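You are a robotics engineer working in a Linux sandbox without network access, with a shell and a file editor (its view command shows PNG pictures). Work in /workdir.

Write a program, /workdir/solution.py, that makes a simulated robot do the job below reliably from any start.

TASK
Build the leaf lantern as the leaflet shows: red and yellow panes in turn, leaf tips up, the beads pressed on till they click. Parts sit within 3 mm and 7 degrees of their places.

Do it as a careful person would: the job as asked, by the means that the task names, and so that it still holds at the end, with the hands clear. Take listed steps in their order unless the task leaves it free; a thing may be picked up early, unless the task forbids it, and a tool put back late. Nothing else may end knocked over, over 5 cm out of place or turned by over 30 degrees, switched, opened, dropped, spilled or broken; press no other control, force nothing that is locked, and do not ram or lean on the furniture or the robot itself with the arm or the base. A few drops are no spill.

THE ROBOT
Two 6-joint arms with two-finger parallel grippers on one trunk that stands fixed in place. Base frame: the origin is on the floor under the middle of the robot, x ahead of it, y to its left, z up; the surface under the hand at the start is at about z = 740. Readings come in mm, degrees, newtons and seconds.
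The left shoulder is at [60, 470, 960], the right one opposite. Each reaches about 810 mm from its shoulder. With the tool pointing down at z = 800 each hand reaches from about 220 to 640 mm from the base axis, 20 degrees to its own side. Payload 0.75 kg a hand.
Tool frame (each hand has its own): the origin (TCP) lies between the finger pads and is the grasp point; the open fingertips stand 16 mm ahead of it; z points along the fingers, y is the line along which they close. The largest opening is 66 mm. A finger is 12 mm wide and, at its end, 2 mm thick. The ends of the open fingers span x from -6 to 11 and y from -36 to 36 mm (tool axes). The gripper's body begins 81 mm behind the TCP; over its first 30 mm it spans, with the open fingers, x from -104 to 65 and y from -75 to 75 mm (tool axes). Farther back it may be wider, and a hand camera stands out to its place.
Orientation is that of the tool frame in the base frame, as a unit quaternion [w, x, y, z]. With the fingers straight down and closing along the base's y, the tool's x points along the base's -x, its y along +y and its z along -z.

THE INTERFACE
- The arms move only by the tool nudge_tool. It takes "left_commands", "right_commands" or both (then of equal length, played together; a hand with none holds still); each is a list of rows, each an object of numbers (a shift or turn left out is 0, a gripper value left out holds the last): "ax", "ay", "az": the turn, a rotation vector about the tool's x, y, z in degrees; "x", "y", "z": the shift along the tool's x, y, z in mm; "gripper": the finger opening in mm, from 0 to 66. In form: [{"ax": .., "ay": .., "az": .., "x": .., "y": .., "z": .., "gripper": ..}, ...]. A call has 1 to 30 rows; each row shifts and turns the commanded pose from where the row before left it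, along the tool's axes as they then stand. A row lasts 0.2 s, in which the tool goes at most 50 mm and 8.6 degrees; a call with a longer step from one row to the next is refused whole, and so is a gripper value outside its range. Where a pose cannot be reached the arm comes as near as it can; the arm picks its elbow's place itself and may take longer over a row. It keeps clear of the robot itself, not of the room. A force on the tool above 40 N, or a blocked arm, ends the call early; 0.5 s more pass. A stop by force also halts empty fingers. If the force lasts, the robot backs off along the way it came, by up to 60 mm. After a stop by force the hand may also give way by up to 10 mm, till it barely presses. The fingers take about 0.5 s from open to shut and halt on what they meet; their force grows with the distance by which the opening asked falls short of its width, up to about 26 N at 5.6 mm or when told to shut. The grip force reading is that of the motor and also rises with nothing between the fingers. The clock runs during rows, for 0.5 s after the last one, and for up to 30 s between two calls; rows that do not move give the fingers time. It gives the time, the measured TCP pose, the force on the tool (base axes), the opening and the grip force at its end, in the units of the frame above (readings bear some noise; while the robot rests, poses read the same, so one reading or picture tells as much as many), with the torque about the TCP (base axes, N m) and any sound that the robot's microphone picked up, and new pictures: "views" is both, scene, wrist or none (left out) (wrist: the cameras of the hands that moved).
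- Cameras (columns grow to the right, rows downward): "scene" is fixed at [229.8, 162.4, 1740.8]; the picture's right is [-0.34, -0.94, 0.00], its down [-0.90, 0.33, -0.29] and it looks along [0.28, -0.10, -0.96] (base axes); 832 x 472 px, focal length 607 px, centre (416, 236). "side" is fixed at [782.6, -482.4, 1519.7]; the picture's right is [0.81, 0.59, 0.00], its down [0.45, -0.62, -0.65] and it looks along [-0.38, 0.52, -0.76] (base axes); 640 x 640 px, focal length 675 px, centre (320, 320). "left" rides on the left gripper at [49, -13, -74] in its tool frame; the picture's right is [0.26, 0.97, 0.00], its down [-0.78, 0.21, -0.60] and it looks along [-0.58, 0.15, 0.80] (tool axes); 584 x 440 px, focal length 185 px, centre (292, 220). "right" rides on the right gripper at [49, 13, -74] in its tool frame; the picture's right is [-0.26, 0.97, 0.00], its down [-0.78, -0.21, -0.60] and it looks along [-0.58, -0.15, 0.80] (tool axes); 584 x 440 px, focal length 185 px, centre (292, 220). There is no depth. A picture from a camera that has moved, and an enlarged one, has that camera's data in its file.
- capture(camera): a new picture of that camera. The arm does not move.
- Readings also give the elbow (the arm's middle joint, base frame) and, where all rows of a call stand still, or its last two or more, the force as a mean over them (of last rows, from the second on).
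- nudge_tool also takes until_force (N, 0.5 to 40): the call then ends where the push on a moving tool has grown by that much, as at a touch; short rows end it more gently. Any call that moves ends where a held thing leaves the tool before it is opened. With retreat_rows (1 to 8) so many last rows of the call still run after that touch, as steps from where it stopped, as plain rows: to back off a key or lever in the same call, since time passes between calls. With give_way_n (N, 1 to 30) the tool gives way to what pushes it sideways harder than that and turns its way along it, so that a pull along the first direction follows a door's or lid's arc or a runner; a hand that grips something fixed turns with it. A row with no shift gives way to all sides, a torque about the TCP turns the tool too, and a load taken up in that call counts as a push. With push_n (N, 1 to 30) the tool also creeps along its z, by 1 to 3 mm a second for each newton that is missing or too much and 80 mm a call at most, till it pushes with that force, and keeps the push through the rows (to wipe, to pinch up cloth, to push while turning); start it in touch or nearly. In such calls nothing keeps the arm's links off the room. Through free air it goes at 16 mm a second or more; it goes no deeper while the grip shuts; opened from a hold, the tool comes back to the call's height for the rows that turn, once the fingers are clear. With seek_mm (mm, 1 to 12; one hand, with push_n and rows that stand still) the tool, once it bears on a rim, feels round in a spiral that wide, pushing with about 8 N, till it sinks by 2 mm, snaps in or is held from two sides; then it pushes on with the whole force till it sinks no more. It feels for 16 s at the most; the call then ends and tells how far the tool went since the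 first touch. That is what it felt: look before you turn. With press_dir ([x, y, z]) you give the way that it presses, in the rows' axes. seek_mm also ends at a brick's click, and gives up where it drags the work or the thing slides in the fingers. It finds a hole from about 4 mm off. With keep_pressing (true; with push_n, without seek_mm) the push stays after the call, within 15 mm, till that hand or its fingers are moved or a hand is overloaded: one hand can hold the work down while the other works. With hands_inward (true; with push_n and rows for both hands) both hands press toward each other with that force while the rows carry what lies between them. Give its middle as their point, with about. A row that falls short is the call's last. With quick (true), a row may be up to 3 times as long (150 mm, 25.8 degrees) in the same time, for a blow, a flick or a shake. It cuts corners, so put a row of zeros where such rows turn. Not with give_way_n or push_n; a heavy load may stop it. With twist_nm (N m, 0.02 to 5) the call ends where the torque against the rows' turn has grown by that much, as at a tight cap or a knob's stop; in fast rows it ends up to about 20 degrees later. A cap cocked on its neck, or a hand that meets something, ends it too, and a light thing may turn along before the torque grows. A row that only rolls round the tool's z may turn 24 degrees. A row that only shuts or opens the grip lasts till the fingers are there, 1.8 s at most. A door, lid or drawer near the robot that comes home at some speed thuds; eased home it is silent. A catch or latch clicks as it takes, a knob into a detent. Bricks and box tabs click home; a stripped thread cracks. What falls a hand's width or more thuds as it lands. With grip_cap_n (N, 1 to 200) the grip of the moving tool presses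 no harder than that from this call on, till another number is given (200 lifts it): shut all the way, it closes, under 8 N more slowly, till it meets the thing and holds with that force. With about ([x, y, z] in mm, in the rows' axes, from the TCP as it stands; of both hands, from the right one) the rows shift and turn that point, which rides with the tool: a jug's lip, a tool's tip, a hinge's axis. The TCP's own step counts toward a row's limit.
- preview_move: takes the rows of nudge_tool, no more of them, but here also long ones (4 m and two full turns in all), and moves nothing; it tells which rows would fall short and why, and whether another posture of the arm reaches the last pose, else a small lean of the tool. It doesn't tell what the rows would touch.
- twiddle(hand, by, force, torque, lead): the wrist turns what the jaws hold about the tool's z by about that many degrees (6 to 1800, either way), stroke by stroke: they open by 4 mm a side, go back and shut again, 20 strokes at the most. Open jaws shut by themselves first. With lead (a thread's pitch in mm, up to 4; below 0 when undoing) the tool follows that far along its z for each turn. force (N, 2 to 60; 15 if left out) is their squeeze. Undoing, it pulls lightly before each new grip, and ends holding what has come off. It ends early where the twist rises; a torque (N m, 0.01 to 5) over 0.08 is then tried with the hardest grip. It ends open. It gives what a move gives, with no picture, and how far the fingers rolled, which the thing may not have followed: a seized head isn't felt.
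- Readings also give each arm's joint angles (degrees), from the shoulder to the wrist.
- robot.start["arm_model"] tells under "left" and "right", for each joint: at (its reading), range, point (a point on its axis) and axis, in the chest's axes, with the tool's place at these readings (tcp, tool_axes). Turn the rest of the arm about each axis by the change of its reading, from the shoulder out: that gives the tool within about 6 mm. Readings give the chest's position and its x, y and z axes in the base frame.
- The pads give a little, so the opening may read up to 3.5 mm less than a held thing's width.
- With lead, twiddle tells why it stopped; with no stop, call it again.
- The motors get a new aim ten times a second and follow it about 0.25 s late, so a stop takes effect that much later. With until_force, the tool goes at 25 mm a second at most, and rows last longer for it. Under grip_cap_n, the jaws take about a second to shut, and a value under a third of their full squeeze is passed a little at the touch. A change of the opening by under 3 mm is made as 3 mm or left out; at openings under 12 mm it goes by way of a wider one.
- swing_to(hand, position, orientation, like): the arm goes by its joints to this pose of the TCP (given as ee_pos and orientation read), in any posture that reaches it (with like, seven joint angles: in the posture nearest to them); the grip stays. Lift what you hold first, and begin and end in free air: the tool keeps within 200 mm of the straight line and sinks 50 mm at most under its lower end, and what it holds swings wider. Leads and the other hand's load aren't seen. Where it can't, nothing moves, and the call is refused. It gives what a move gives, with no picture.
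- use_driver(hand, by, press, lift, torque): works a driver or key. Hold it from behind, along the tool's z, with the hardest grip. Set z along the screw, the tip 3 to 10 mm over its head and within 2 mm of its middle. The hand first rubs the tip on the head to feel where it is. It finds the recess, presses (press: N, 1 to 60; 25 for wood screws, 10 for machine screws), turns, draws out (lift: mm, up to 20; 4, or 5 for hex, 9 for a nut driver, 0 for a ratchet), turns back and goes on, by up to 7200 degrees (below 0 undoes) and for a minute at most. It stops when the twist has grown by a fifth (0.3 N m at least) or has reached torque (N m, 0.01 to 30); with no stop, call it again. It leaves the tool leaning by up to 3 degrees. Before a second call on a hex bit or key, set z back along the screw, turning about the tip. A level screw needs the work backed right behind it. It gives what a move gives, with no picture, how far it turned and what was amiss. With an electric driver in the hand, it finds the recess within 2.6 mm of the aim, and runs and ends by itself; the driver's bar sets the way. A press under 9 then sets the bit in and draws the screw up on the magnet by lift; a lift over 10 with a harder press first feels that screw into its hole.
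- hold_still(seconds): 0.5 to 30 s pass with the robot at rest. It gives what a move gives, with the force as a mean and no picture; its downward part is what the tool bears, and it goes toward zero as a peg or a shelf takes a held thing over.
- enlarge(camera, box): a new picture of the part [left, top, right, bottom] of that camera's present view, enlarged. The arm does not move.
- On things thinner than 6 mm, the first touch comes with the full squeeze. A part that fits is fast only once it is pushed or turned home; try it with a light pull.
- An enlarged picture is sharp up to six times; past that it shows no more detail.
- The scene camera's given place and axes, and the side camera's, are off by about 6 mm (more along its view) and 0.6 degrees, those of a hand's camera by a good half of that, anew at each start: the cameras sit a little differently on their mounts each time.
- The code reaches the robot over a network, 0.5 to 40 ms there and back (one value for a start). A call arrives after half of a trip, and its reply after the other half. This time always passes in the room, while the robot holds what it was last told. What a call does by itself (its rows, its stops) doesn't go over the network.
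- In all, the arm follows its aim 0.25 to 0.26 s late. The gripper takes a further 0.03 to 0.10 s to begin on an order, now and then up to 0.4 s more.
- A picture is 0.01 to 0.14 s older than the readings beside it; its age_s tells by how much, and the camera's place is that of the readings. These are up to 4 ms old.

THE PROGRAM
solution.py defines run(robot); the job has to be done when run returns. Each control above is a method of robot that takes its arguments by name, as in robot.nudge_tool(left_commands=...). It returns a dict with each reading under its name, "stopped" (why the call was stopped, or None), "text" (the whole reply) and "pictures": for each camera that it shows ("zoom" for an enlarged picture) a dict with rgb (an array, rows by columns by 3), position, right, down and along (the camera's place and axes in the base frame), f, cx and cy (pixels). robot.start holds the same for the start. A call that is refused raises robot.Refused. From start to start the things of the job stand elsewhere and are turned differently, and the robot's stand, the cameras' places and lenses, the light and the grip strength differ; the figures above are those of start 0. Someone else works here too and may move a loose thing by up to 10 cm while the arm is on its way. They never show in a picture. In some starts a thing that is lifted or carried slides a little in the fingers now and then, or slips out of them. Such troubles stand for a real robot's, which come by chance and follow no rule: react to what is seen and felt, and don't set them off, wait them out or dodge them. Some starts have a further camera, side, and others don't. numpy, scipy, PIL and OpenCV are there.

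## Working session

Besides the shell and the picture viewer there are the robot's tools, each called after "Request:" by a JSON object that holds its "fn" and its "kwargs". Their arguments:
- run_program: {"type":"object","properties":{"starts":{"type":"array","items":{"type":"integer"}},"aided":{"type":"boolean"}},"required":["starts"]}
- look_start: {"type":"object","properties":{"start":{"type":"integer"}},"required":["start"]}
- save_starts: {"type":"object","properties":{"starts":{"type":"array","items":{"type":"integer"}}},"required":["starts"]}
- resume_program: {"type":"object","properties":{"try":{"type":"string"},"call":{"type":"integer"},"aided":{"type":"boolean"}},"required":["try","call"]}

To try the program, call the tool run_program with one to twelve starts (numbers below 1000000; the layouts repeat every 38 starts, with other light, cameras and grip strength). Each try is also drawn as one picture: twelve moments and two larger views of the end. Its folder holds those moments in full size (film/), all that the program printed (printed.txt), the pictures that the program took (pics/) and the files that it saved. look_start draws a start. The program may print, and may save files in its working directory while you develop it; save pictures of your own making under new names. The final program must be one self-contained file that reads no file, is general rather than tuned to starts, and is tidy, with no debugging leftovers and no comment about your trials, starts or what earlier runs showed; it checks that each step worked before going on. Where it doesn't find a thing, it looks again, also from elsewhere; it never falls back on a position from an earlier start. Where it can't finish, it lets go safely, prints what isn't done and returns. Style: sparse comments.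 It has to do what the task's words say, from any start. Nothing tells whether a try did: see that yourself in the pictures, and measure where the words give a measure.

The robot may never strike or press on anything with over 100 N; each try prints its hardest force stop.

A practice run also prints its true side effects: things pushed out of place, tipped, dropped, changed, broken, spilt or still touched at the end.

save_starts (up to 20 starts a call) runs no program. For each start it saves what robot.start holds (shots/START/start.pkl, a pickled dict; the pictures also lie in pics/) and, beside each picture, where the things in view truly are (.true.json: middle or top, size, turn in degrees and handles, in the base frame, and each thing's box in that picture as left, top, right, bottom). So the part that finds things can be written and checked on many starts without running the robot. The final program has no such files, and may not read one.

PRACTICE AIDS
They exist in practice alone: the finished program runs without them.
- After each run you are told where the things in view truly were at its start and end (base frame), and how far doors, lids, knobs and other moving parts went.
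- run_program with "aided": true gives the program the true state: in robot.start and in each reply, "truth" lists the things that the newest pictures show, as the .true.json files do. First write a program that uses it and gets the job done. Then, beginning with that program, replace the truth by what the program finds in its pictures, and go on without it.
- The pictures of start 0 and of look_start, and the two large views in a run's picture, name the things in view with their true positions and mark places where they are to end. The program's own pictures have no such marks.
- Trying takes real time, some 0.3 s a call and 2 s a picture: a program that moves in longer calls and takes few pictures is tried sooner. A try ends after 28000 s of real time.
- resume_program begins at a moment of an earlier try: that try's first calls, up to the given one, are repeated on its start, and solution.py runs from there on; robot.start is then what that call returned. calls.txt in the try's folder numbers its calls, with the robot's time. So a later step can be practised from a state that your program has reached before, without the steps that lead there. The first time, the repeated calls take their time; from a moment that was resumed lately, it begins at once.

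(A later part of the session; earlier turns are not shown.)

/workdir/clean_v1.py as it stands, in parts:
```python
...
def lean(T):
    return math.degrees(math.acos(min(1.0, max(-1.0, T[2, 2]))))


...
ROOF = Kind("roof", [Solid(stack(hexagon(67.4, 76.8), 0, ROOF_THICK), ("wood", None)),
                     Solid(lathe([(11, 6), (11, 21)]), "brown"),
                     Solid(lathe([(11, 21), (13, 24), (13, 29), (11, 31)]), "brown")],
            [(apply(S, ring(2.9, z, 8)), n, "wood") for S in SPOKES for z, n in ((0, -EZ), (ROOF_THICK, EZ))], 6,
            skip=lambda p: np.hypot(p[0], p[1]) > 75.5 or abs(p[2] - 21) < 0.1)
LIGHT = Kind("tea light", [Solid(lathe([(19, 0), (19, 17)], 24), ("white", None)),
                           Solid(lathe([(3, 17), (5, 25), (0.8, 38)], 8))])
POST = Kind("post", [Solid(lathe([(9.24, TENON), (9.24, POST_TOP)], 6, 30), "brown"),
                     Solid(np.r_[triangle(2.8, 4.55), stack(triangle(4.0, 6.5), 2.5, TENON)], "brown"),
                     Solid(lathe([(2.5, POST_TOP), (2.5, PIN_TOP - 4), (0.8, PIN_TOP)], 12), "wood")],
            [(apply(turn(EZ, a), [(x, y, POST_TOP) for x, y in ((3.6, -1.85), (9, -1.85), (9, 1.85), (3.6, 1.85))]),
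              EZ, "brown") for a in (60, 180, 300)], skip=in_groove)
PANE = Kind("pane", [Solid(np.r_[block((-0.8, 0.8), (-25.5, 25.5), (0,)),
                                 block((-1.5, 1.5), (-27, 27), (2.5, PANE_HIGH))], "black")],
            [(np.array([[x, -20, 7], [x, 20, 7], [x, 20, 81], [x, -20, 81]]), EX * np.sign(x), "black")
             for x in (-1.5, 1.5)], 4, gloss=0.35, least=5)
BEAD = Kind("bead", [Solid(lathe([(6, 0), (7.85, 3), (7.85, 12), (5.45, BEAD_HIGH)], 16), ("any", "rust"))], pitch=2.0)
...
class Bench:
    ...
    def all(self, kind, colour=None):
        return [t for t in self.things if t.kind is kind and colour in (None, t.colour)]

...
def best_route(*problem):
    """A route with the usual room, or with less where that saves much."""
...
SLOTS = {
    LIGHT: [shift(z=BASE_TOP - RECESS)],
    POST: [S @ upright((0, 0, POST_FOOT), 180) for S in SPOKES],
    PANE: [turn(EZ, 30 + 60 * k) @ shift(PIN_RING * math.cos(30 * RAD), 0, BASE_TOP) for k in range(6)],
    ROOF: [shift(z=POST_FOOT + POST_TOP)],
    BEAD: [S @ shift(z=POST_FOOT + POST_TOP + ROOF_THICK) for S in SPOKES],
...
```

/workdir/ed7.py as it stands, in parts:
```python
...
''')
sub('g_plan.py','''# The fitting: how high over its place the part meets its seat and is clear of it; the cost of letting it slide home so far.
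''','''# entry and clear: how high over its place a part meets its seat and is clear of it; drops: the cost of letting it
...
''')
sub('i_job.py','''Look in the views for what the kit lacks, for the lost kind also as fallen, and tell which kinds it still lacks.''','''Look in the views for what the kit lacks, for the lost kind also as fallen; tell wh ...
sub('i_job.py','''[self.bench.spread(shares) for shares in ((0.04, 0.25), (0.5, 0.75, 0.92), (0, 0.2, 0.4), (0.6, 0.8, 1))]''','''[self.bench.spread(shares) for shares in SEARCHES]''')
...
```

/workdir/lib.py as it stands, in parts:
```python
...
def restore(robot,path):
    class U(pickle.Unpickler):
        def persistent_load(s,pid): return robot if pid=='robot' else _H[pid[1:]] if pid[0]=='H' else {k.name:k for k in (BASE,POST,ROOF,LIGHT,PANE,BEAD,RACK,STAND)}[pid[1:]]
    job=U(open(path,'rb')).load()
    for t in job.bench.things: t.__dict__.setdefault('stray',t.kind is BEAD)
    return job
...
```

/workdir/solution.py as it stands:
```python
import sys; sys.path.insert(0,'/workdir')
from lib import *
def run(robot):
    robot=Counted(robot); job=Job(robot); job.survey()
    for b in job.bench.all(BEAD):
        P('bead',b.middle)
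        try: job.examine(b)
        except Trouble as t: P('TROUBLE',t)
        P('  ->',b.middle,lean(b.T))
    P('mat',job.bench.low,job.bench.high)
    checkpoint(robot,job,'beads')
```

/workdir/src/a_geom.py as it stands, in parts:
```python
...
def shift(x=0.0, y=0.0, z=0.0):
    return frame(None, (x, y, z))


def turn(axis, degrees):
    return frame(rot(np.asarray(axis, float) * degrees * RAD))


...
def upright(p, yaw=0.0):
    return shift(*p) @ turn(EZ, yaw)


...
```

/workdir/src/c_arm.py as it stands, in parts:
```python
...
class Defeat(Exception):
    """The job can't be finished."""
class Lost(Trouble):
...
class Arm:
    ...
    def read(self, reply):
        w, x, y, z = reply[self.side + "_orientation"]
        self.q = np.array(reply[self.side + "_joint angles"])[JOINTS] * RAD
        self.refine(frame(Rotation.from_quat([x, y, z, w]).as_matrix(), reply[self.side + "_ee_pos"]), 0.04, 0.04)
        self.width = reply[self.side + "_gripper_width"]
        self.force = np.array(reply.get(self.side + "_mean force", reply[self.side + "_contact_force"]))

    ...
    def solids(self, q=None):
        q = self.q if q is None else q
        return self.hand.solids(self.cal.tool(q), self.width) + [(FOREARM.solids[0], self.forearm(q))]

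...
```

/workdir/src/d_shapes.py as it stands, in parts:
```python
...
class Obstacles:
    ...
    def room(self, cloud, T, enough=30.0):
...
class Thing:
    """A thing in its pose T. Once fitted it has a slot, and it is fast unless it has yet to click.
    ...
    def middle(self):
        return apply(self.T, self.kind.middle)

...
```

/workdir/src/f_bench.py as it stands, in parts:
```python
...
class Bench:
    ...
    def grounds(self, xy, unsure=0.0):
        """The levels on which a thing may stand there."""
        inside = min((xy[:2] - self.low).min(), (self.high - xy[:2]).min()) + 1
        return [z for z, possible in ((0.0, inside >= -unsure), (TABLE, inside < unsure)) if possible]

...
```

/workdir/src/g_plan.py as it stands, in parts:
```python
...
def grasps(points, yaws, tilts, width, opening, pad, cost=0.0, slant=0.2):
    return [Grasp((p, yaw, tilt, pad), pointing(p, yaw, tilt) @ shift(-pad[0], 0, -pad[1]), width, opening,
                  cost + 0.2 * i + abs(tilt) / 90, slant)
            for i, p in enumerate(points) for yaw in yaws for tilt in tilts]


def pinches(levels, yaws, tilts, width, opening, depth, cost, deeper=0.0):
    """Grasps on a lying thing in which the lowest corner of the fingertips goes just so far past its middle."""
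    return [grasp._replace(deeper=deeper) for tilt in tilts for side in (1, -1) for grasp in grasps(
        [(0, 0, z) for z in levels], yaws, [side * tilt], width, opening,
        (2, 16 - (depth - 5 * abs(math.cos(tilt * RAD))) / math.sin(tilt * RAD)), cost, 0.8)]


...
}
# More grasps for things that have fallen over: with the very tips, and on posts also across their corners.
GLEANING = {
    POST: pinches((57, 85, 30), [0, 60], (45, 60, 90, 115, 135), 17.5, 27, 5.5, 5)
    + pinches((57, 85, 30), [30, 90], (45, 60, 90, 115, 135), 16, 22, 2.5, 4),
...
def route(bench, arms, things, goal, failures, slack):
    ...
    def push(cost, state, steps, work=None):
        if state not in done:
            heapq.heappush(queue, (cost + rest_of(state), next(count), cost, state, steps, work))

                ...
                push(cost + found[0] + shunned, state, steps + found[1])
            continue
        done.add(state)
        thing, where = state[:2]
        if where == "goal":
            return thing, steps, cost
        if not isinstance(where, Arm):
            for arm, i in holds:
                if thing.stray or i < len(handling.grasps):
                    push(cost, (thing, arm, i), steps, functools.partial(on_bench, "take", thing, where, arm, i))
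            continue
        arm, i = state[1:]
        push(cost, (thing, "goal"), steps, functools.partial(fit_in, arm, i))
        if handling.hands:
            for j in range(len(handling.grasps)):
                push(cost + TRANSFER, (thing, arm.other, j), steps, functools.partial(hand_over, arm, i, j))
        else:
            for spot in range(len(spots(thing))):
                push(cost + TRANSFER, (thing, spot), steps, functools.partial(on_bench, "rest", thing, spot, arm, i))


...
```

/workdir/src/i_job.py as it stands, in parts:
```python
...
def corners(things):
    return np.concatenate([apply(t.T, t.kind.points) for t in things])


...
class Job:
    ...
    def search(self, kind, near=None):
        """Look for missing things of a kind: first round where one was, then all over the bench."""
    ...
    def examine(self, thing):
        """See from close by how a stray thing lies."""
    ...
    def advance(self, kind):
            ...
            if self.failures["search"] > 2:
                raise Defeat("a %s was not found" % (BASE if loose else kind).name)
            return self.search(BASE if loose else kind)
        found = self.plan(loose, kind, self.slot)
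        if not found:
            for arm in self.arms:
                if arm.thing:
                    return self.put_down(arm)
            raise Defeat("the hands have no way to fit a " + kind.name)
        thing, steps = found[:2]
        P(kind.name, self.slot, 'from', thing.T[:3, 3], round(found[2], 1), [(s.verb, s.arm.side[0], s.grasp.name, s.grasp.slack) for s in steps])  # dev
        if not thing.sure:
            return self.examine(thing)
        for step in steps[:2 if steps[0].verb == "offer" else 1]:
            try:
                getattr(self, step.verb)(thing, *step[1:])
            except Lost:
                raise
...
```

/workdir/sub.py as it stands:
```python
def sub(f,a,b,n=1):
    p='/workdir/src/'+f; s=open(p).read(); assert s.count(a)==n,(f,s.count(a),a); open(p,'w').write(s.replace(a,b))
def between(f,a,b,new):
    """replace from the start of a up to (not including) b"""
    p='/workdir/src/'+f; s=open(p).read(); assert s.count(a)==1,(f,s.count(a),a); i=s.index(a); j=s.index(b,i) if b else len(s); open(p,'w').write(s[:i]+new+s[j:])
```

```bash
cd /workdir; cp clean_v1.py solution.py; for s in 25 29; do grep -E '^bead|->|TROUBLE|^mat|examine|check' runs/038_start$s/log.txt; done
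cat > fake.py <<'E'
from lib import *
def assembled(path):
    """a checkpoint with everything but the beads put in its slot"""
    job=restore(None,path); b=job.bench
    for kind in (LIGHT,POST,PANE,ROOF):
        for k,t in enumerate(b.all(kind)): t.T,t.slot,t.fast=job.base.T@SLOTS[kind][k],k,True
    for a in job.arms: a.thing=None
    return job
E
cat > t53.py <<'E'
from fake import *
import glob
for s in (25,29):
    job=assembled(sorted(glob.glob('runs/038_start%d/ck_*'%s))[-1]); b=job.bench
    beads=b.all(BEAD); print(s,b.low,b.high)
    for bead in beads:
        b.things=[t for t in b.things if t.kind is not BEAD]+[bead]
        out=[]
        for k in range(6):
            f=best_route(b,job.arms,{bead:0},job.base.T@SLOTS[BEAD][k],collections.Counter())
            out.append(f and (round(float(f[2]),1),len(f[1])))
        print(bead.middle,round(lean(bead.T)),out)
E
python3 t53.py
```

```text
bead [ 268.81 -167.92   -1.1 ]
  examine [ 269.2  -167.69   -1.1 ] 90 0.75 0.22
  -> [ 269.2  -167.69   -1.1 ] 89.99989903685469
bead [391.19 -96.6    7.9 ]
  examine [391.22 -96.85   7.9 ] 0 0.66 0.5
  -> [391.22 -96.85   7.9 ] 0.00016080209572906967
bead [ 521.3  -113.79    7.9 ]
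  examine [ 521.29 -113.9     7.9 ] 0 0.61 0.48
  -> [ 521.29 -113.9     7.9 ] 5.404461362807972e-05
bead [ 591.63 -249.23    7.9 ]
  examine [ 591.35 -248.91    7.9 ] 0 0.65 0.53
  -> [ 591.35 -248.91    7.9 ] 1.2194326777763662e-05
bead [271.24 -91.63  -1.1 ]
  examine [271.34 -91.64  -1.1 ] 0 0.72 0.48
  -> [271.34 -91.64  -1.1 ] 0.0001030876437390815
bead [ 485.46 -182.82    7.9 ]
  examine [ 485.49 -182.83    7.9 ] 0 0.55 0.48
  -> [ 485.49 -182.83    7.9 ] 0.00010222847630396106
mat [ 282. -256.] [609. 458.]
checkpoint 81 beads cpu 30 {'swi': (2, 0.38), 'nud': (39, 2.07), 'cap': (28, 0.6), 'enl': (12, 0.44)}
bead [ 526.37 -191.86    7.9 ]
  examine [ 526.79 -191.75    7.9 ] 0 0.5 0.51
  -> [ 526.79 -191.75    7.9 ] 0.0002685996858309718
bead [ 281.14 -219.87    7.9 ]
  examine [ 281.09 -219.82    7.9 ] 0 0.69 0.5
  -> [ 281.09 -219.82    7.9 ] 1.688228096739878e-05
bead [315.11 -87.7    7.9 ]
  examine [314.69 -87.35   7.9 ] 0 0.49 0.48
  -> [314.69 -87.35   7.9 ] 0.00048770731295666924
bead [ 271.14 -171.82   -1.1 ]
  examine [ 270.55 -172.     -1.1 ] 0 0.59 0.48
  -> [ 270.55 -172.     -1.1 ] 3.91248236030638e-06
bead [595.   -64.65   7.9 ]
  examine [595.18 -64.74   7.9 ] 0 0.55 0.44
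  -> [595.18 -64.74   7.9 ] 5.961150069650831e-05
bead [ 606.6  -125.05   -1.1 ]
  examine [ 601.68 -131.11    7.9 ] 0 0.62 0.55
  -> [ 601.68 -131.11    7.9 ] 0.00015331121864252802
mat [ 282. -256.] [609. 458.]
checkpoint 81 beads cpu 29 {'swi': (2, 0.38), 'nud': (39, 2.08), 'cap': (28, 0.57), 'enl': (12, 0.43)}
25 [ 282. -256.] [609. 458.]
[ 269.2  -167.69   -1.1 ] 90 [(25.0, 4), (17.5, 2), (17.0, 2), (16.9, 2), (16.9, 2), (17.2, 2)]
[391.22 -96.85   7.9 ] 0 [(2.8, 2), (3.1, 2), (3.1, 2), (2.9, 2), (2.8, 2), (2.8, 2)]
[ 521.29 -113.9     7.9 ] 0 [(7.9, 4), (7.0, 4), (5.3, 2), (3.2, 2), (3.2, 2), (5.2, 2)]
[ 591.35 -248.91    7.9 ] 0 [(7.9, 4), (7.0, 4), (5.3, 2), (3.2, 2), (3.2, 2), (5.1, 2)]
[271.34 -91.64  -1.1 ] 0 [(8.7, 4), (7.8, 4), (7.8, 4), (7.9, 4), (8.8, 4), (9.5, 4)]
[ 485.49 -182.83    7.9 ] 0 [(7.6, 4), (6.7, 4), (5.3, 2), (3.3, 2), (3.3, 2), (5.1, 2)]
29 [ 282. -256.] [609. 458.]
[ 526.79 -191.75    7.9 ] 0 [(7.6, 4), (6.7, 4), (5.0, 2), (3.2, 2), (3.2, 2), (5.0, 2)]
[ 281.09 -219.82    7.9 ] 0 [(7.7, 4), (6.8, 4), (4.9, 2), (3.3, 2), (3.3, 2), (4.9, 2)]
[314.69 -87.35   7.9 ] 0 [(1.8, 2), (1.8, 2), (1.8, 2), (1.8, 2), (1.8, 2), (2.4, 2)]
[ 270.55 -172.     -1.1 ] 0 [(8.5, 4), (7.6, 4), (7.6, 4), (7.6, 4), (8.6, 4), (9.1, 4)]
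[595.18 -64.74   7.9 ] 0 [(9.9, 4), (9.0, 4), (5.1, 2), (3.0, 2), (3.0, 2), (5.1, 2)]
[ 601.68 -131.11    7.9 ] 0 [(9.7, 4), (8.8, 4), (4.9, 2), (2.8, 2), (2.8, 2), (5.0, 2)]
```

```bash
cd /workdir; cat > mc.py <<'E'
"""Monte Carlo: does the planner find a route for a last bead anywhere on or beside the mat?"""
from fake import *
import glob,sys
seed=int(sys.argv[1]); N=int(sys.argv[2]); rng=np.random.default_rng(seed)
cks=[]
for d in sorted(glob.glob('runs/03[46]_start*')):
    m=re.search(r'checkpoint (\d+) survey',open(d+'/log.txt').read()) if (re:=__import__('re')) else None
    if m: cks.append(d+'/ck_%04d.pkl'%int(m.group(1)))
t0=time.time(); bad=0
for n in range(N):
    ck=cks[rng.integers(len(cks))]; job=assembled(ck); b=job.bench
    b.things=[t for t in b.things if t.kind is not BEAD]
    slot=rng.integers(6)
    for k in range(6):
        if k!=slot: t=Thing(BEAD,job.base.T@SLOTS[BEAD][k]); t.slot=k; b.things.append(t)
    mode=rng.choice(['edge','edge','stand','any'])
    while True:
        lying=rng.random()<(0.7 if mode=='edge' else 0.3)
        if mode=='edge': xy=np.array([b.low[0]-2-rng.uniform(7.9,16),rng.uniform(b.low[1],b.low[1]+330)])
        elif mode=='stand': xy=rng.choice(b.all(STAND)).middle[:2]+rng.uniform(-36,36,2)
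        else: xy=np.array([rng.uniform(b.low[0],b.high[0]),rng.uniform(b.low[1],b.low[1]+330)])
        z=b.grounds(xy)[0]
        T=upright((*xy,z+7.85),rng.uniform(0,360))@(ON_SIDE if lying else np.eye(4))@shift(z=-BEAD_HIGH/2)
        if Obstacles(b.solids()).room(BEAD.cloud,T)>0.3: break
    bead=Thing(BEAD,T); b.things.append(bead); t=time.time()
    f=best_route(b,job.arms,{bead:0},job.base.T@SLOTS[BEAD][slot],collections.Counter())
    bad+=f is None
    if f is None or f[2]>14: print(ck[5:17],mode,'lying' if lying else 'up',bead.middle,'edge',round(b.low[0]-2-xy[0],1),'room',round(Obstacles(b.solids(bead)).room(BEAD.cloud,T),1),'axis',round(math.degrees(math.atan2(T[1,2],T[0,2]))),'slot',slot,f and (round(f[2],1),[(s.verb[0],s.arm.side[0],s.grasp.name[1:3],s.grasp.opening,s.grasp.slack) for s in f[1]]),round(time.time()-t,1),flush=True)
print('bad',bad,'of',N,round(time.time()-t0))
E
(timeout 560 python3 mc.py 1 50 > a.txt 2>&1 &  timeout 560 python3 mc.py 2 50 > b.txt 2>&1; wait); cat a.txt b.txt | cut -c1-250
```

```text
034_start120 edge lying [269.98  39.62  -1.15] edge 10.0 room 30.0 axis -79 slot 2 None 4.3
036_start164 edge lying [ 217.19 -111.33   -1.15] edge 14.8 room 30.0 axis -86 slot 2 None 4.9
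034_start120 stand up [573.68 -20.15   7.85] edge -293.7 room 5.4 axis 0 slot 5 None 2.5
036_start167 edge lying [266.87  77.57  -1.15] edge 13.1 room 30.0 axis 121 slot 3 None 3.8
036_start171 edge lying [265.58  59.01  -1.15] edge 14.4 room 30.0 axis -126 slot 1 (np.float64(22.4), [('t', 'r', (0, -90), 29, 2), ('r', 'r', (0, -90), 29, 2), ('t', 'l', (0, 75), 29, 2), ('f', 'l', (0, 75), 29, 2)]) 7.7
036_start166 stand lying [ 483.31 -270.47    7.85] edge -152.3 room 1.5 axis -142 slot 1 None 2.2
036_start170 edge lying [ 269.05 -168.1    -1.15] edge 10.9 room 30.0 axis 59 slot 4 None 2.7
036_start165 edge lying [ 217.3  -118.26   -1.15] edge 14.7 room 30.0 axis -49 slot 3 None 4.8
034_start119 stand lying [ 428.97 -330.62    7.85] edge -149.0 room 5.4 axis -67 slot 2 None 3.9
036_start165 edge lying [220.   -98.92  -1.15] edge 12.0 room 30.0 axis -74 slot 3 None 4.8
036_start169 any lying [ 597.54 -123.46    7.85] edge -317.5 room 26.6 axis -74 slot 4 None 2.5
036_start170 edge lying [ 264.2  -100.66   -1.15] edge 15.8 room 30.0 axis 70 slot 1 (np.float64(21.8), [('t', 'r', (0, 90), 29, 2), ('r', 'r', (0, 90), 29, 2), ('t', 'l', (0, 75), 29, 2), ('f', 'l', (0, 75), 29, 2)]) 5.4
036_start166 edge lying [ 315.23 -212.8    -1.15] edge 15.8 room 30.0 axis 89 slot 3 None 2.9
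034_start114 edge lying [ 315.77 -250.45   -1.15] edge 15.2 room 30.0 axis -71 slot 5 (np.float64(22.6), [('t', 'r', (0, 90), 29, 2), ('r', 'r', (0, 90), 29, 2), ('t', 'l', (0, -30), 29, 2), ('f', 'l', (0, -30), 29, 2)]) 3.3
036_start160 stand up [ 496.82 -111.73    7.85] edge -165.8 room 4.4 axis 0 slot 1 (np.float64(16.0), [('t', 'r', (0, 30), 29, 1), ('r', 'r', (0, 30), 29, 1), ('t', 'l', (0, 30), 29, 1), ('f', 'l', (0, 30), 29, 1)]) 2.7
036_start165 edge lying [ 219.24 -272.08   -1.15] edge 12.8 room 30.0 axis -85 slot 3 None 4.7
036_start165 edge lying [ 220.74 -205.13   -1.15] edge 11.3 room 30.0 axis 138 slot 2 None 4.8
036_start169 any lying [597.38 -42.91   7.85] edge -317.4 room 26.1 axis 161 slot 0 None 1.9
bad 14 of 50 118
034_start119 edge lying [ 269.87 -141.05   -1.15] edge 10.1 room 30.0 axis 22 slot 5 (np.float64(21.7), [('t', 'r', (0, 90), 29, 2), ('r', 'r', (0, 90), 29, 2), ('t', 'r', (0, -30), 29, 2), ('f', 'r', (0, -30), 29, 2)]) 2.9
036_start163 stand lying [428.64 -17.06   7.85] edge -148.6 room 7.3 axis 65 slot 4 None 2.8
036_start160 edge lying [ 316.35 -325.19   -1.15] edge 14.6 room 30.0 axis -18 slot 0 (np.float64(14.5), [('t', 'r', (0, 90), 29, 0), ('r', 'r', (0, 90), 29, 0), ('t', 'l', (0, -45), 29, 0), ('f', 'l', (0, -45), 29, 0)]) 1.1
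036_start162 stand up [586.99  23.22   7.85] edge -307.0 room 16.9 axis 0 slot 2 None 4.4
034_start114 edge lying [ 322.7  -127.43   -1.15] edge 8.3 room 30.0 axis -48 slot 2 None 3.7
036_start167 stand lying [429.54  51.     7.85] edge -149.5 room 5.2 axis -71 slot 3 None 3.9
036_start164 edge lying [ 220.29 -112.8    -1.15] edge 11.7 room 30.0 axis 46 slot 2 None 4.9
034_start115 edge lying [266.61 -96.25  -1.15] edge 13.4 room 30.0 axis 149 slot 5 (np.float64(18.7), [('t', 'l', (0, -75), 29, 1), ('r', 'l', (0, -75), 29, 1), ('t', 'r', (0, -45), 29, 1), ('f', 'r', (0, -45), 29, 1)]) 4.5
034_start116 any lying [537.72  32.18   7.85] edge -257.7 room 3.3 axis 147 slot 2 None 4.1
036_start171 edge lying [271.48 -13.08  -1.15] edge 8.5 room 30.0 axis -165 slot 1 (np.float64(22.4), [('t', 'l', (0, -90), 29, 2), ('r', 'l', (0, -90), 29, 2), ('t', 'l', (0, 75), 29, 2), ('f', 'l', (0, 75), 29, 2)]) 8.1
036_start161 edge lying [ 217.26 -247.06   -1.15] edge 11.7 room 30.0 axis 108 slot 3 None 5.3
034_start119 edge lying [264.87 -42.38  -1.15] edge 15.1 room 30.0 axis -119 slot 5 (np.float64(21.7), [('t', 'r', (0, -90), 29, 2), ('r', 'r', (0, -90), 29, 2), ('t', 'r', (0, -30), 29, 2), ('f', 'r', (0, -30), 29, 2)]) 3.0
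036_start163 edge lying [ 270.88 -244.27   -1.15] edge 9.1 room 30.0 axis 44 slot 1 None 3.3
034_start118 edge lying [268.66 -41.48  -1.15] edge 11.3 room 30.0 axis 156 slot 2 (np.float64(16.2), [('t', 'r', (0, -60), 29, 2), ('f', 'r', (0, -60), 29, 2)]) 5.2
034_start118 edge lying [270.33  51.17  -1.15] edge 9.7 room 30.0 axis 42 slot 1 None 3.3
034_start119 edge lying [ 268.71 -269.76   -1.15] edge 11.3 room 30.0 axis 84 slot 2 None 3.9
034_start119 edge lying [ 265.98 -237.93   -1.15] edge 14.0 room 30.0 axis 56 slot 3 None 4.0
036_start160 edge lying [316.79 -81.64  -1.15] edge 14.2 room 30.0 axis -54 slot 1 (np.float64(25.0), [('t', 'r', (0, 135), 29, 2), ('r', 'r', (0, 135), 29, 2), ('t', 'r', (0, 45), 29, 2), ('f', 'r', (0, 45), 29, 2)]) 3.6
034_start114 any lying [ 502.17 -171.05    7.85] edge -171.2 room 11.2 axis -22 slot 2 (np.float64(18.8), [('t', 'r', (0, -75), 29, 1), ('r', 'r', (0, -75), 29, 1), ('t', 'l', (0, -30), 29, 1), ('f', 'l', (0, -30), 29, 1)]) 4.4
036_start171 edge lying [ 268.35 -180.88   -1.15] edge 11.6 room 30.0 axis -120 slot 1 None 3.3
bad 12 of 50 129
```

```bash
cd /workdir; cat > t54.py <<'E'
from fake import *
import glob,re
seen={}
for d in sorted(glob.glob('runs/03[2-6]_start*')):
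    s=int(d.split('start')[1])%38
    try: L=open(d+'/log.txt').read()
    except OSError: continue
    m=re.search(r'checkpoint (\d+) survey',L)
    if m: seen[s]=(d,int(m.group(1)),L)
img=np.full((1000,1100,3),255,np.uint8)
def px(p): return (int((120-p[1]+0)*2),int((200-p[0])*2))
for s,(d,n,L) in sorted(seen.items()):
    job=restore(None,d+'/ck_%04d.pkl'%n); b=job.bench; o=job.base.T[:3,3]*(1,1,0)
    leans=[(np.array(re.search(r'\[(.*)\]',l).group(1).split(),float),int(l.split(']')[1].split()[0])) for l in L.splitlines() if l.startswith('  examine')]
    out=[]
    for t in b.all(BEAD):
        near=[l for p,l in leans if np.linalg.norm(p-t.middle)<12]
        l=near[0] if near else -1
        cv2.circle(img,px(t.middle-o),15,(0,0,255) if l>20 else (0,140,0) if l>=0 else (150,150,150),2)
        if l>20: out.append(((t.middle-o).round().tolist(),l))
    for t in b.all(STAND)+[job.base]: cv2.polylines(img,[cv2.convexHull(np.array([px(p-o) for p in corners([t])]))],True,(200,100,0),1)
    cv2.rectangle(img,px(np.r_[b.low,0]-o),px(np.r_[b.high,0]-o),(200,200,200),1)
    print(s,o[:2].round(),len(b.all(BEAD)),out)
cv2.imwrite('pics/m.png',img)
E
python3 t54.py
```

```text
0 [520. 100.] 6 []
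1 [470. 100.] 6 []
2 [470. 150.] 6 []
3 [470.   0.] 6 []
4 [470. 100.] 6 []
5 [470.   0.] 6 []
6 [470. 150.] 6 []
7 [470. 100.] 6 []
8 [520.   0.] 6 [([-136.0, -405.0, -1.0], 90)]
9 [420.  50.] 6 []
10 [470. 150.] 6 [([1.0, -389.0, -1.0], 90), ([-179.0, -161.0, 8.0], 79)]
11 [470. 100.] 6 [([-223.0, -240.0, -1.0], 180)]
12 [420.  50.] 6 [([-135.0, -383.0, -1.0], 180)]
13 [420.   0.] 6 []
14 [520.  50.] 6 []
15 [470. 200.] 6 [([47.0, -336.0, 8.0], 70), ([37.0, -235.0, 8.0], 80), ([117.0, -249.0, 8.0], 110)]
16 [520.  50.] 6 [([-226.0, -261.0, -1.0], 90)]
17 [470. 100.] 6 [([-145.0, -402.0, -1.0], 90)]
18 [470.  50.] 5 [([-225.0, -204.0, -1.0], 90)]
19 [470. 100.] 6 []
```

View /workdir/pics/m.png

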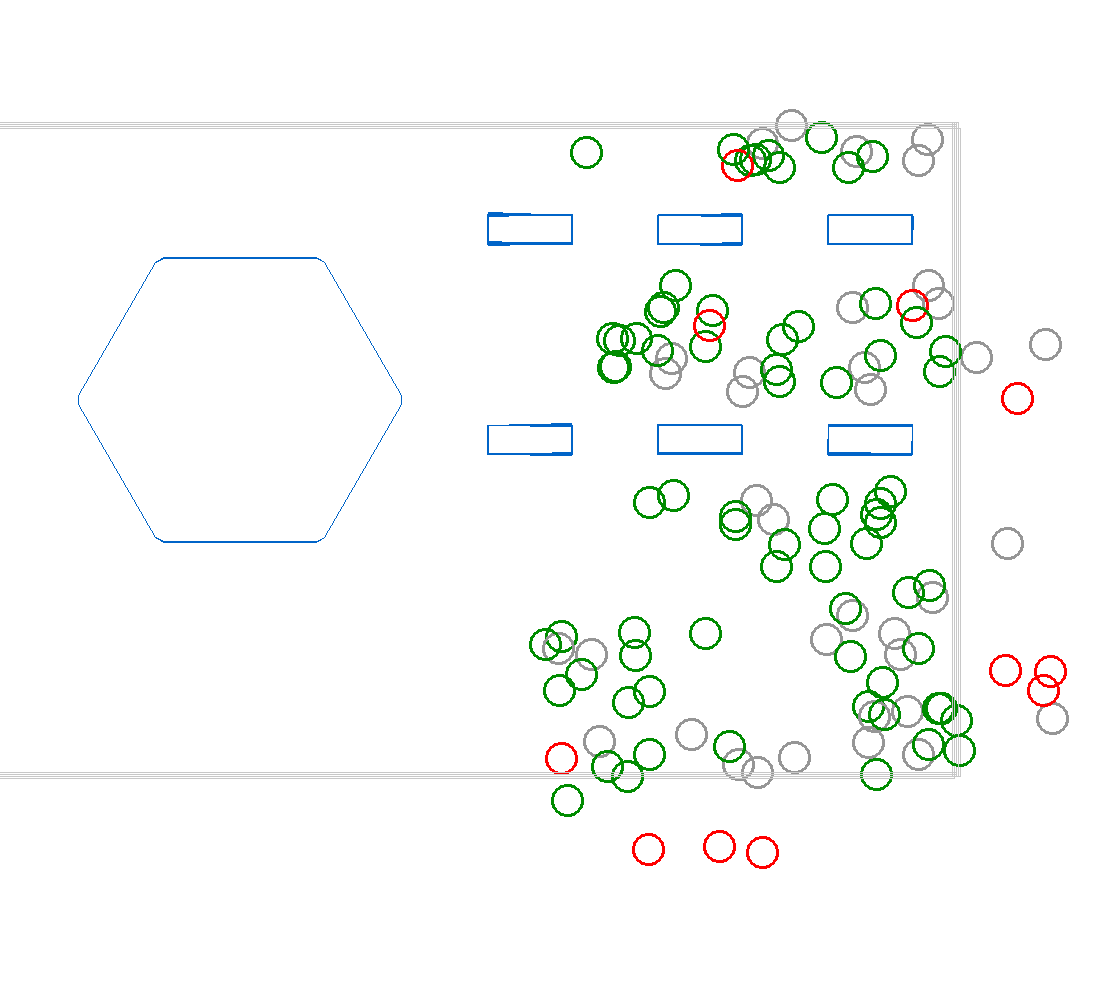

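```bash
cd /workdir; python3 - <<'E'
from sub import *
sub('g_plan.py','''# More grasps for things that have fallen over: with the very tips, and on posts also across their corners.
GLEANING = {
''','''ENDWISE = shift(z=BEAD_HIGH / 2) @ turn(EX, 90)
# More grasps for things that have fallen over: with the very tips, on posts also across their corners, and on
# beads from end to end.
GLEANING = {
    BEAD: pinches((BEAD_HIGH / 2,), [0], (50, 70, 90, 110, 130), 15.6, 21, 2, 5)
    + [grasp._replace(pose=ENDWISE @ grasp.pose, deeper=deeper) for pad, deeper in ((13, 0), (18.3, 4))
       for grasp in grasps([(0, 0, 0)], [0], [0], BEAD_HIGH, 22, (2, pad), 99, 0.8)],
''')
sub('g_plan.py','''                if thing.stray or i < len(handling.grasps):
                    push(cost, (thing, arm, i), steps, functools.partial(on_bench, "take", thing, where, arm, i))
''','''                if thing.stray or i < len(handling.grasps):
                    delicate = 3 * (i >= len(handling.grasps)) + options[i].deeper
                    push(cost + delicate, (thing, arm, i), steps,
                         functools.partial(on_bench, "take", thing, where, arm, i))
''')
E
(timeout 560 python3 mc.py 1 50 > a.txt 2>&1 &  timeout 560 python3 mc.py 2 50 > b.txt 2>&1; wait); cat a.txt b.txt | sed 's/np.float64//' | cut -c1-250
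```

```text
034_start120 edge lying [269.98  39.62  -1.15] edge 10.0 room 30.0 axis -79 slot 2 ((16.6), [('t', 'r', (0, 0), 22, 0), ('r', 'r', (0, 0), 22, 0), ('t', 'l', (0, -45), 29, 0), ('f', 'l', (0, -45), 29, 0)]) 6.7
036_start164 edge lying [ 217.19 -111.33   -1.15] edge 14.8 room 30.0 axis -86 slot 2 ((16.3), [('t', 'r', (0, 90), 21, 0), ('r', 'r', (0, 90), 21, 0), ('t', 'r', (0, -30), 29, 0), ('f', 'r', (0, -30), 29, 0)]) 6.0
034_start120 stand up [573.68 -20.15   7.85] edge -293.7 room 5.4 axis 0 slot 5 ((14.0), [('t', 'r', (0, 50), 21, 0), ('f', 'r', (0, 50), 21, 0)]) 1.7
036_start167 edge lying [266.87  77.57  -1.15] edge 13.1 room 30.0 axis 121 slot 3 ((16.1), [('t', 'l', (0, -90), 21, 0), ('r', 'l', (0, -90), 21, 0), ('t', 'l', (0, -45), 29, 0), ('f', 'l', (0, -45), 29, 0)]) 7.8
036_start171 edge lying [265.58  59.01  -1.15] edge 14.4 room 30.0 axis -126 slot 1 ((16.4), [('t', 'r', (0, -70), 21, 0), ('r', 'r', (0, -70), 21, 0), ('t', 'l', (0, -45), 29, 0), ('f', 'l', (0, -45), 29, 0)]) 8.0
036_start166 stand lying [ 483.31 -270.47    7.85] edge -152.3 room 1.5 axis -142 slot 1 ((16.3), [('t', 'r', (0, 50), 21, 0), ('f', 'r', (0, 50), 21, 0)]) 2.1
036_start170 edge lying [ 269.05 -168.1    -1.15] edge 10.9 room 30.0 axis 59 slot 4 ((20.1), [('t', 'r', (0, 110), 21, 0), ('r', 'r', (0, 110), 21, 0), ('t', 'r', (0, -30), 29, 0), ('f', 'r', (0, -30), 29, 0)]) 4.2
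036_start165 edge lying [ 217.3  -118.26   -1.15] edge 14.7 room 30.0 axis -49 slot 3 ((16.1), [('t', 'r', (0, 90), 21, 0), ('r', 'r', (0, 90), 21, 0), ('t', 'r', (0, -30), 29, 0), ('f', 'r', (0, -30), 29, 0)]) 5.2
034_start119 stand lying [ 428.97 -330.62    7.85] edge -149.0 room 5.4 axis -67 slot 2 ((17.6), [('t', 'r', (0, 130), 21, 0), ('r', 'r', (0, 130), 21, 0), ('t', 'r', (0, -30), 29, 0), ('f', 'r', (0, -30), 29, 0)]) 4.5
036_start165 edge lying [220.   -98.92  -1.15] edge 12.0 room 30.0 axis -74 slot 3 ((19.9), [('t', 'r', (0, 0), 22, 0), ('r', 'r', (0, 0), 22, 0), ('t', 'r', (0, -30), 29, 0), ('f', 'r', (0, -30), 29, 0)]) 4.7
036_start169 any lying [ 597.54 -123.46    7.85] edge -317.5 room 26.6 axis -74 slot 4 ((18.0), [('t', 'r', (0, 0), 22, 0), ('r', 'r', (0, 0), 22, 0), ('t', 'r', (0, -30), 29, 0), ('f', 'r', (0, -30), 29, 0)]) 4.1
036_start170 edge lying [ 264.2  -100.66   -1.15] edge 15.8 room 30.0 axis 70 slot 1 ((15.5), [('t', 'r', (0, 50), 21, 0), ('f', 'r', (0, 50), 21, 0)]) 6.3
036_start166 edge lying [ 315.23 -212.8    -1.15] edge 15.8 room 30.0 axis 89 slot 3 ((14.3), [('t', 'r', (0, -50), 21, 0), ('f', 'r', (0, -50), 21, 0)]) 3.1
034_start114 edge lying [ 315.77 -250.45   -1.15] edge 15.2 room 30.0 axis -71 slot 5 ((16.1), [('t', 'r', (0, 50), 21, 0), ('f', 'r', (0, 50), 21, 0)]) 3.0
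036_start165 edge lying [ 219.24 -272.08   -1.15] edge 12.8 room 30.0 axis -85 slot 3 ((16.9), [('t', 'r', (0, 0), 22, 0), ('r', 'r', (0, 0), 22, 0), ('t', 'r', (0, -30), 29, 0), ('f', 'r', (0, -30), 29, 0)]) 5.4
036_start165 edge lying [ 220.74 -205.13   -1.15] edge 11.3 room 30.0 axis 138 slot 2 ((20.2), [('t', 'r', (0, 0), 22, 0), ('r', 'r', (0, 0), 22, 0), ('t', 'r', (0, -30), 29, 0), ('f', 'r', (0, -30), 29, 0)]) 4.7
036_start169 any lying [597.38 -42.91   7.85] edge -317.4 room 26.1 axis 161 slot 0 ((20.6), [('t', 'r', (0, 0), 22, 0), ('r', 'r', (0, 0), 22, 0), ('t', 'l', (0, -45), 29, 0), ('f', 'l', (0, -45), 29, 0)]) 4.1
bad 0 of 50 142
034_start119 edge lying [ 269.87 -141.05   -1.15] edge 10.1 room 30.0 axis 22 slot 5 ((15.9), [('t', 'r', (0, 90), 21, 0), ('r', 'r', (0, 90), 21, 0), ('t', 'r', (0, -30), 29, 0), ('f', 'r', (0, -30), 29, 0)]) 2.5
036_start163 stand lying [428.64 -17.06   7.85] edge -148.6 room 7.3 axis 65 slot 4 ((16.4), [('t', 'r', (0, 110), 21, 0), ('r', 'r', (0, 110), 21, 0), ('t', 'r', (0, -30), 29, 0), ('f', 'r', (0, -30), 29, 0)]) 3.5
036_start160 edge lying [ 316.35 -325.19   -1.15] edge 14.6 room 30.0 axis -18 slot 0 ((14.5), [('t', 'r', (0, 90), 29, 0), ('r', 'r', (0, 90), 29, 0), ('t', 'l', (0, -45), 29, 0), ('f', 'l', (0, -45), 29, 0)]) 1.9
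036_start162 stand up [586.99  23.22   7.85] edge -307.0 room 16.9 axis 0 slot 2 ((22.0), [('t', 'r', (0, 50), 21, 2), ('r', 'r', (0, 50), 21, 2), ('t', 'l', (0, 0), 29, 2), ('f', 'l', (0, 0), 29, 2)]) 6.3
034_start114 edge lying [ 322.7  -127.43   -1.15] edge 8.3 room 30.0 axis -48 slot 2 ((19.5), [('t', 'r', (0, 110), 21, 0), ('r', 'r', (0, 110), 21, 0), ('t', 'l', (0, -30), 29, 0), ('f', 'l', (0, -30), 29, 0)]) 6.2
036_start167 stand lying [429.54  51.     7.85] edge -149.5 room 5.2 axis -71 slot 3 ((16.7), [('t', 'l', (0, 0), 22, 0), ('r', 'l', (0, 0), 22, 0), ('t', 'l', (0, -45), 29, 0), ('f', 'l', (0, -45), 29, 0)]) 5.7
036_start164 edge lying [ 220.29 -112.8    -1.15] edge 11.7 room 30.0 axis 46 slot 2 ((19.7), [('t', 'r', (0, 70), 21, 0), ('r', 'r', (0, 70), 21, 0), ('t', 'r', (0, -30), 29, 0), ('f', 'r', (0, -30), 29, 0)]) 6.6
034_start115 edge lying [266.61 -96.25  -1.15] edge 13.4 room 30.0 axis 149 slot 5 ((16.3), [('t', 'r', (0, 90), 21, 0), ('r', 'r', (0, 90), 21, 0), ('t', 'r', (0, 60), 29, 0), ('f', 'r', (0, 60), 29, 0)]) 6.7
034_start116 any lying [537.72  32.18   7.85] edge -257.7 room 3.3 axis 147 slot 2 ((21.8), [('t', 'r', (0, 0), 22, 0), ('r', 'r', (0, 0), 22, 0), ('t', 'l', (0, -45), 29, 0), ('f', 'l', (0, -45), 29, 0)]) 4.8
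036_start171 edge lying [271.48 -13.08  -1.15] edge 8.5 room 30.0 axis -165 slot 1 ((16.7), [('t', 'l', (0, -90), 21, 0), ('r', 'l', (0, -90), 21, 0), ('t', 'l', (0, 60), 29, 0), ('f', 'l', (0, 60), 29, 0)]) 6.7
036_start161 edge lying [ 217.26 -247.06   -1.15] edge 11.7 room 30.0 axis 108 slot 3 ((16.8), [('t', 'r', (0, 0), 22, 0), ('r', 'r', (0, 0), 22, 0), ('t', 'r', (0, -30), 29, 0), ('f', 'r', (0, -30), 29, 0)]) 5.7
034_start119 edge lying [264.87 -42.38  -1.15] edge 15.1 room 30.0 axis -119 slot 5 ((15.7), [('t', 'r', (0, -90), 21, 0), ('r', 'r', (0, -90), 21, 0), ('t', 'r', (0, -30), 29, 0), ('f', 'r', (0, -30), 29, 0)]) 4.6
036_start163 edge lying [ 270.88 -244.27   -1.15] edge 9.1 room 30.0 axis 44 slot 1 ((20.7), [('t', 'r', (0, 0), 22, 0), ('r', 'r', (0, 0), 22, 0), ('t', 'l', (0, -45), 29, 0), ('f', 'l', (0, -45), 29, 0)]) 5.5
034_start118 edge lying [268.66 -41.48  -1.15] edge 11.3 room 30.0 axis 156 slot 2 ((16.4), [('t', 'l', (0, -90), 21, 0), ('r', 'l', (0, -90), 21, 0), ('t', 'l', (0, 60), 29, 0), ('f', 'l', (0, 60), 29, 0)]) 7.5
034_start118 edge lying [270.33  51.17  -1.15] edge 9.7 room 30.0 axis 42 slot 1 ((17.9), [('t', 'l', (0, 130), 21, 0), ('r', 'l', (0, 130), 21, 0), ('t', 'l', (0, 60), 29, 0), ('f', 'l', (0, 60), 29, 0)]) 4.8
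034_start119 edge lying [ 268.71 -269.76   -1.15] edge 11.3 room 30.0 axis 84 slot 2 ((16.5), [('t', 'r', (0, 0), 22, 0), ('r', 'r', (0, 0), 22, 0), ('t', 'r', (0, -30), 29, 0), ('f', 'r', (0, -30), 29, 0)]) 4.4
034_start119 edge lying [ 265.98 -237.93   -1.15] edge 14.0 room 30.0 axis 56 slot 3 ((15.9), [('t', 'r', (0, 50), 21, 0), ('f', 'r', (0, 50), 21, 0)]) 5.0
036_start160 edge lying [316.79 -81.64  -1.15] edge 14.2 room 30.0 axis -54 slot 1 ((16.1), [('t', 'l', (0, 110), 21, 0), ('r', 'l', (0, 110), 21, 0), ('t', 'l', (0, -30), 29, 0), ('f', 'l', (0, -30), 29, 0)]) 5.0
034_start114 any lying [ 502.17 -171.05    7.85] edge -171.2 room 11.2 axis -22 slot 2 ((15.7), [('t', 'r', (0, 90), 21, 0), ('r', 'r', (0, 90), 21, 0), ('t', 'r', (0, 60), 29, 0), ('f', 'r', (0, 60), 29, 0)]) 6.0
036_start171 edge lying [ 268.35 -180.88   -1.15] edge 11.6 room 30.0 axis -120 slot 1 ((20.4), [('t', 'r', (0, 0), 22, 0), ('r', 'r', (0, 0), 22, 0), ('t', 'l', (0, -45), 29, 0), ('f', 'l', (0, -45), 29, 0)]) 5.6
bad 0 of 50 160
```

```bash
cd /workdir; python3 - <<'E'
from sub import *
sub('g_plan.py','15.6, 21, 2, 5)','15.6, 21, 2, 12)')
sub('i_job.py','''            raise Defeat("the hands have no way to fit a " + kind.name)
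''','''            thing = min(loose, key=lambda thing: thing.sure)
            if not thing.sure:
                return self.examine(thing)
            self.failures["plan"] += 1
            if self.failures["plan"] > 2:
                raise Defeat("the hands have no way to fit a " + kind.name)
            raise Lost(thing, "needs another look")
''')
E
f=runs/036_start167/log.txt; n=$(grep -n "MAT SLID" $f | head -1 | cut -d: -f1); sed -n "$((n-14)),$((n+34))p" $f | grep -v '^    #' | cut -c1-170; grep -c . $f; grep '^   T ' $f | awk '{print $3}' | uniq -c
```

```text
  draw [ -1.14  -0.11 -12.48  -0.07   0.41   0.  ] 0
  draw [ -1.06   0.2  -10.91  -0.19   0.48   0.06] 0
  draw [ -1.02  -0.15 -10.3   -0.44   0.51   0.13] 1
  draw [-0.79 -0.01 -5.33 -0.28  0.3   0.05] 1
  draw [-1.26  0.29  0.73 -0.19  0.43  0.14] 1
  hold pane [ 0.03 -0.57  0.11  0.2  -1.27 -0.02] 0.86 0.86 334 2
pane 3 from [554.55 -29.82  21.53] 5.7 [('fit', 'r', ((0, 0, 77), 0, 52, (2, 10)), 1)]
  lantern [-0.43 -0.38  0.   -0.   -0.01  0.38] 0.64 497 True
  hold pane [ 0.16 -0.01  0.03  0.05  0.08  0.08] 0.89 0.89 221 2
   T  base 481,190/-90/0 | pa@0 r54 z29 t0 | pa@120 r54 z29 t0 | pa@239 r55 z140 t0 | pa@300 r53 z29 t0 | po@150 r62 z16 t0 | po@210 r62 z16 t0 | po@270 r62 z16 t0 | po@3
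  mat? [ -0.08 -20.18  -0.14   0.    -0.02   0.04] 1941.7193504873246
  MAT SLID [  0.01 -20.32  -0.01  -0.    -0.     0.04]
  lantern [  1.45 -17.36  -0.11  -0.    -0.     2.96] 0.3 541 True
  hold pane [-0.13  0.03 -0.04  0.09  0.1   0.05] 0.88 0.88 217 2
   T  base 481,190/-90/0 | pa@0 r54 z29 t0 | pa@120 r54 z29 t0 | pa@239 r54 z122 t1 | pa@300 r53 z29 t0 | po@150 r62 z16 t0 | po@210 r62 z16 t0 | po@270 r62 z16 t0 | po@3
  hover [ 0.06  0.48 93.51 -0.09 -0.79 -0.42] 1.28
  probe [ 1.36  2.7  90.52  0.86 -0.54 -0.37] [-0.7  0.7  6.6]
  lantern [-1.38 -2.49 -0.09 -0.02 -0.01 -2.83] 0.56 487 True
  hold pane [ 0.1  -0.02  0.01 -0.13 -0.06 -0.05] 0.88 0.88 220 2
   T  base 481,190/-90/0 | pa@0 r54 z29 t0 | pa@120 r54 z29 t0 | pa@242 r49 z119 t2 | pa@300 r53 z29 t0 | po@150 r62 z16 t0 | po@210 r61 z16 t1 | po@270 r61 z16 t1 | po@3
  seen [ 4.03  3.59 90.75  0.93 -0.47  2.62]
  lantern [-0.18 -0.2   0.02 -0.   -0.01 -0.14] 0.59 438 True
  hold pane [ 0.08  0.01 -0.06 -0.03 -0.08 -0.04] 0.88 0.88 221 2
   T  base 481,190/-90/0 | pa@0 r54 z29 t0 | pa@120 r54 z29 t0 | pa@239 r55 z121 t0 | pa@300 r53 z29 t0 | po@150 r62 z16 t0 | po@209 r62 z16 t0 | po@270 r62 z16 t0 | po@3
  hover [ 0.06 -0.18 91.79  0.06  0.15  0.09] 1.01
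  probe [-0.64 -0.82 78.51 -0.38  0.21  0.02] [1.7 2.  2.1]
  lantern [-0.1   0.06 -0.    0.   -0.01 -0.04] 0.6 391 True
  hold pane [ 0.03  0.03 -0.12  0.09 -0.03  0.07] 0.88 0.88 187 2
   T  base 481,190/-90/0 | pa@0 r54 z29 t0 | pa@120 r54 z29 t0 | pa@239 r55 z107 t0 | pa@300 r53 z29 t0 | po@150 r62 z16 t0 | po@210 r62 z16 t0 | po@269 r62 z16 t0 | po@3
  seen [-1.13 -0.73 78.47 -0.3   0.23  0.04]
  home [ 0.32  0.89 39.31 -0.08 -0.01  0.13] [0.7 1.7 1.3] 40
  watch [ 0.23  0.38 -0.08 -0.   -0.02 -0.16] 0.64 432
  check [-0.04 -0.93  1.26 -0.84  0.58  0.12] 0.8 0.86 107
   T  base 481,190/-90/0 | pa@0 r54 z29 t0 | pa@120 r54 z29 t0 | pa@240 r53 z29 t0 | pa@300 r53 z29 t0 | po@150 r62 z16 t0 | po@209 r62 z16 t0 | po@270 r62 z16 t0 | po@30
checkpoint 582 pane 3 cpu 148 {'swi': (3, 0.45), 'nud': (354, 1.49), 'cap': (122, 0.64), 'enl': (103, 0.54)}
pane 2 from [ 450.13 -114.98    0.03] 7.4 [('take', 'l', ((0, -14, 74), 90, 42, (2, 8)), 0), ('fit', 'l', ((0, -14, 74), 90, 42, (2, 8)), 0)]
  locate pane [-0.95 -0.37  0.06  1.06 -0.09  1.86] 0.38 332 True
1051
     30 482,190/-90/0
     69 481,190/-90/0
      1 base
```

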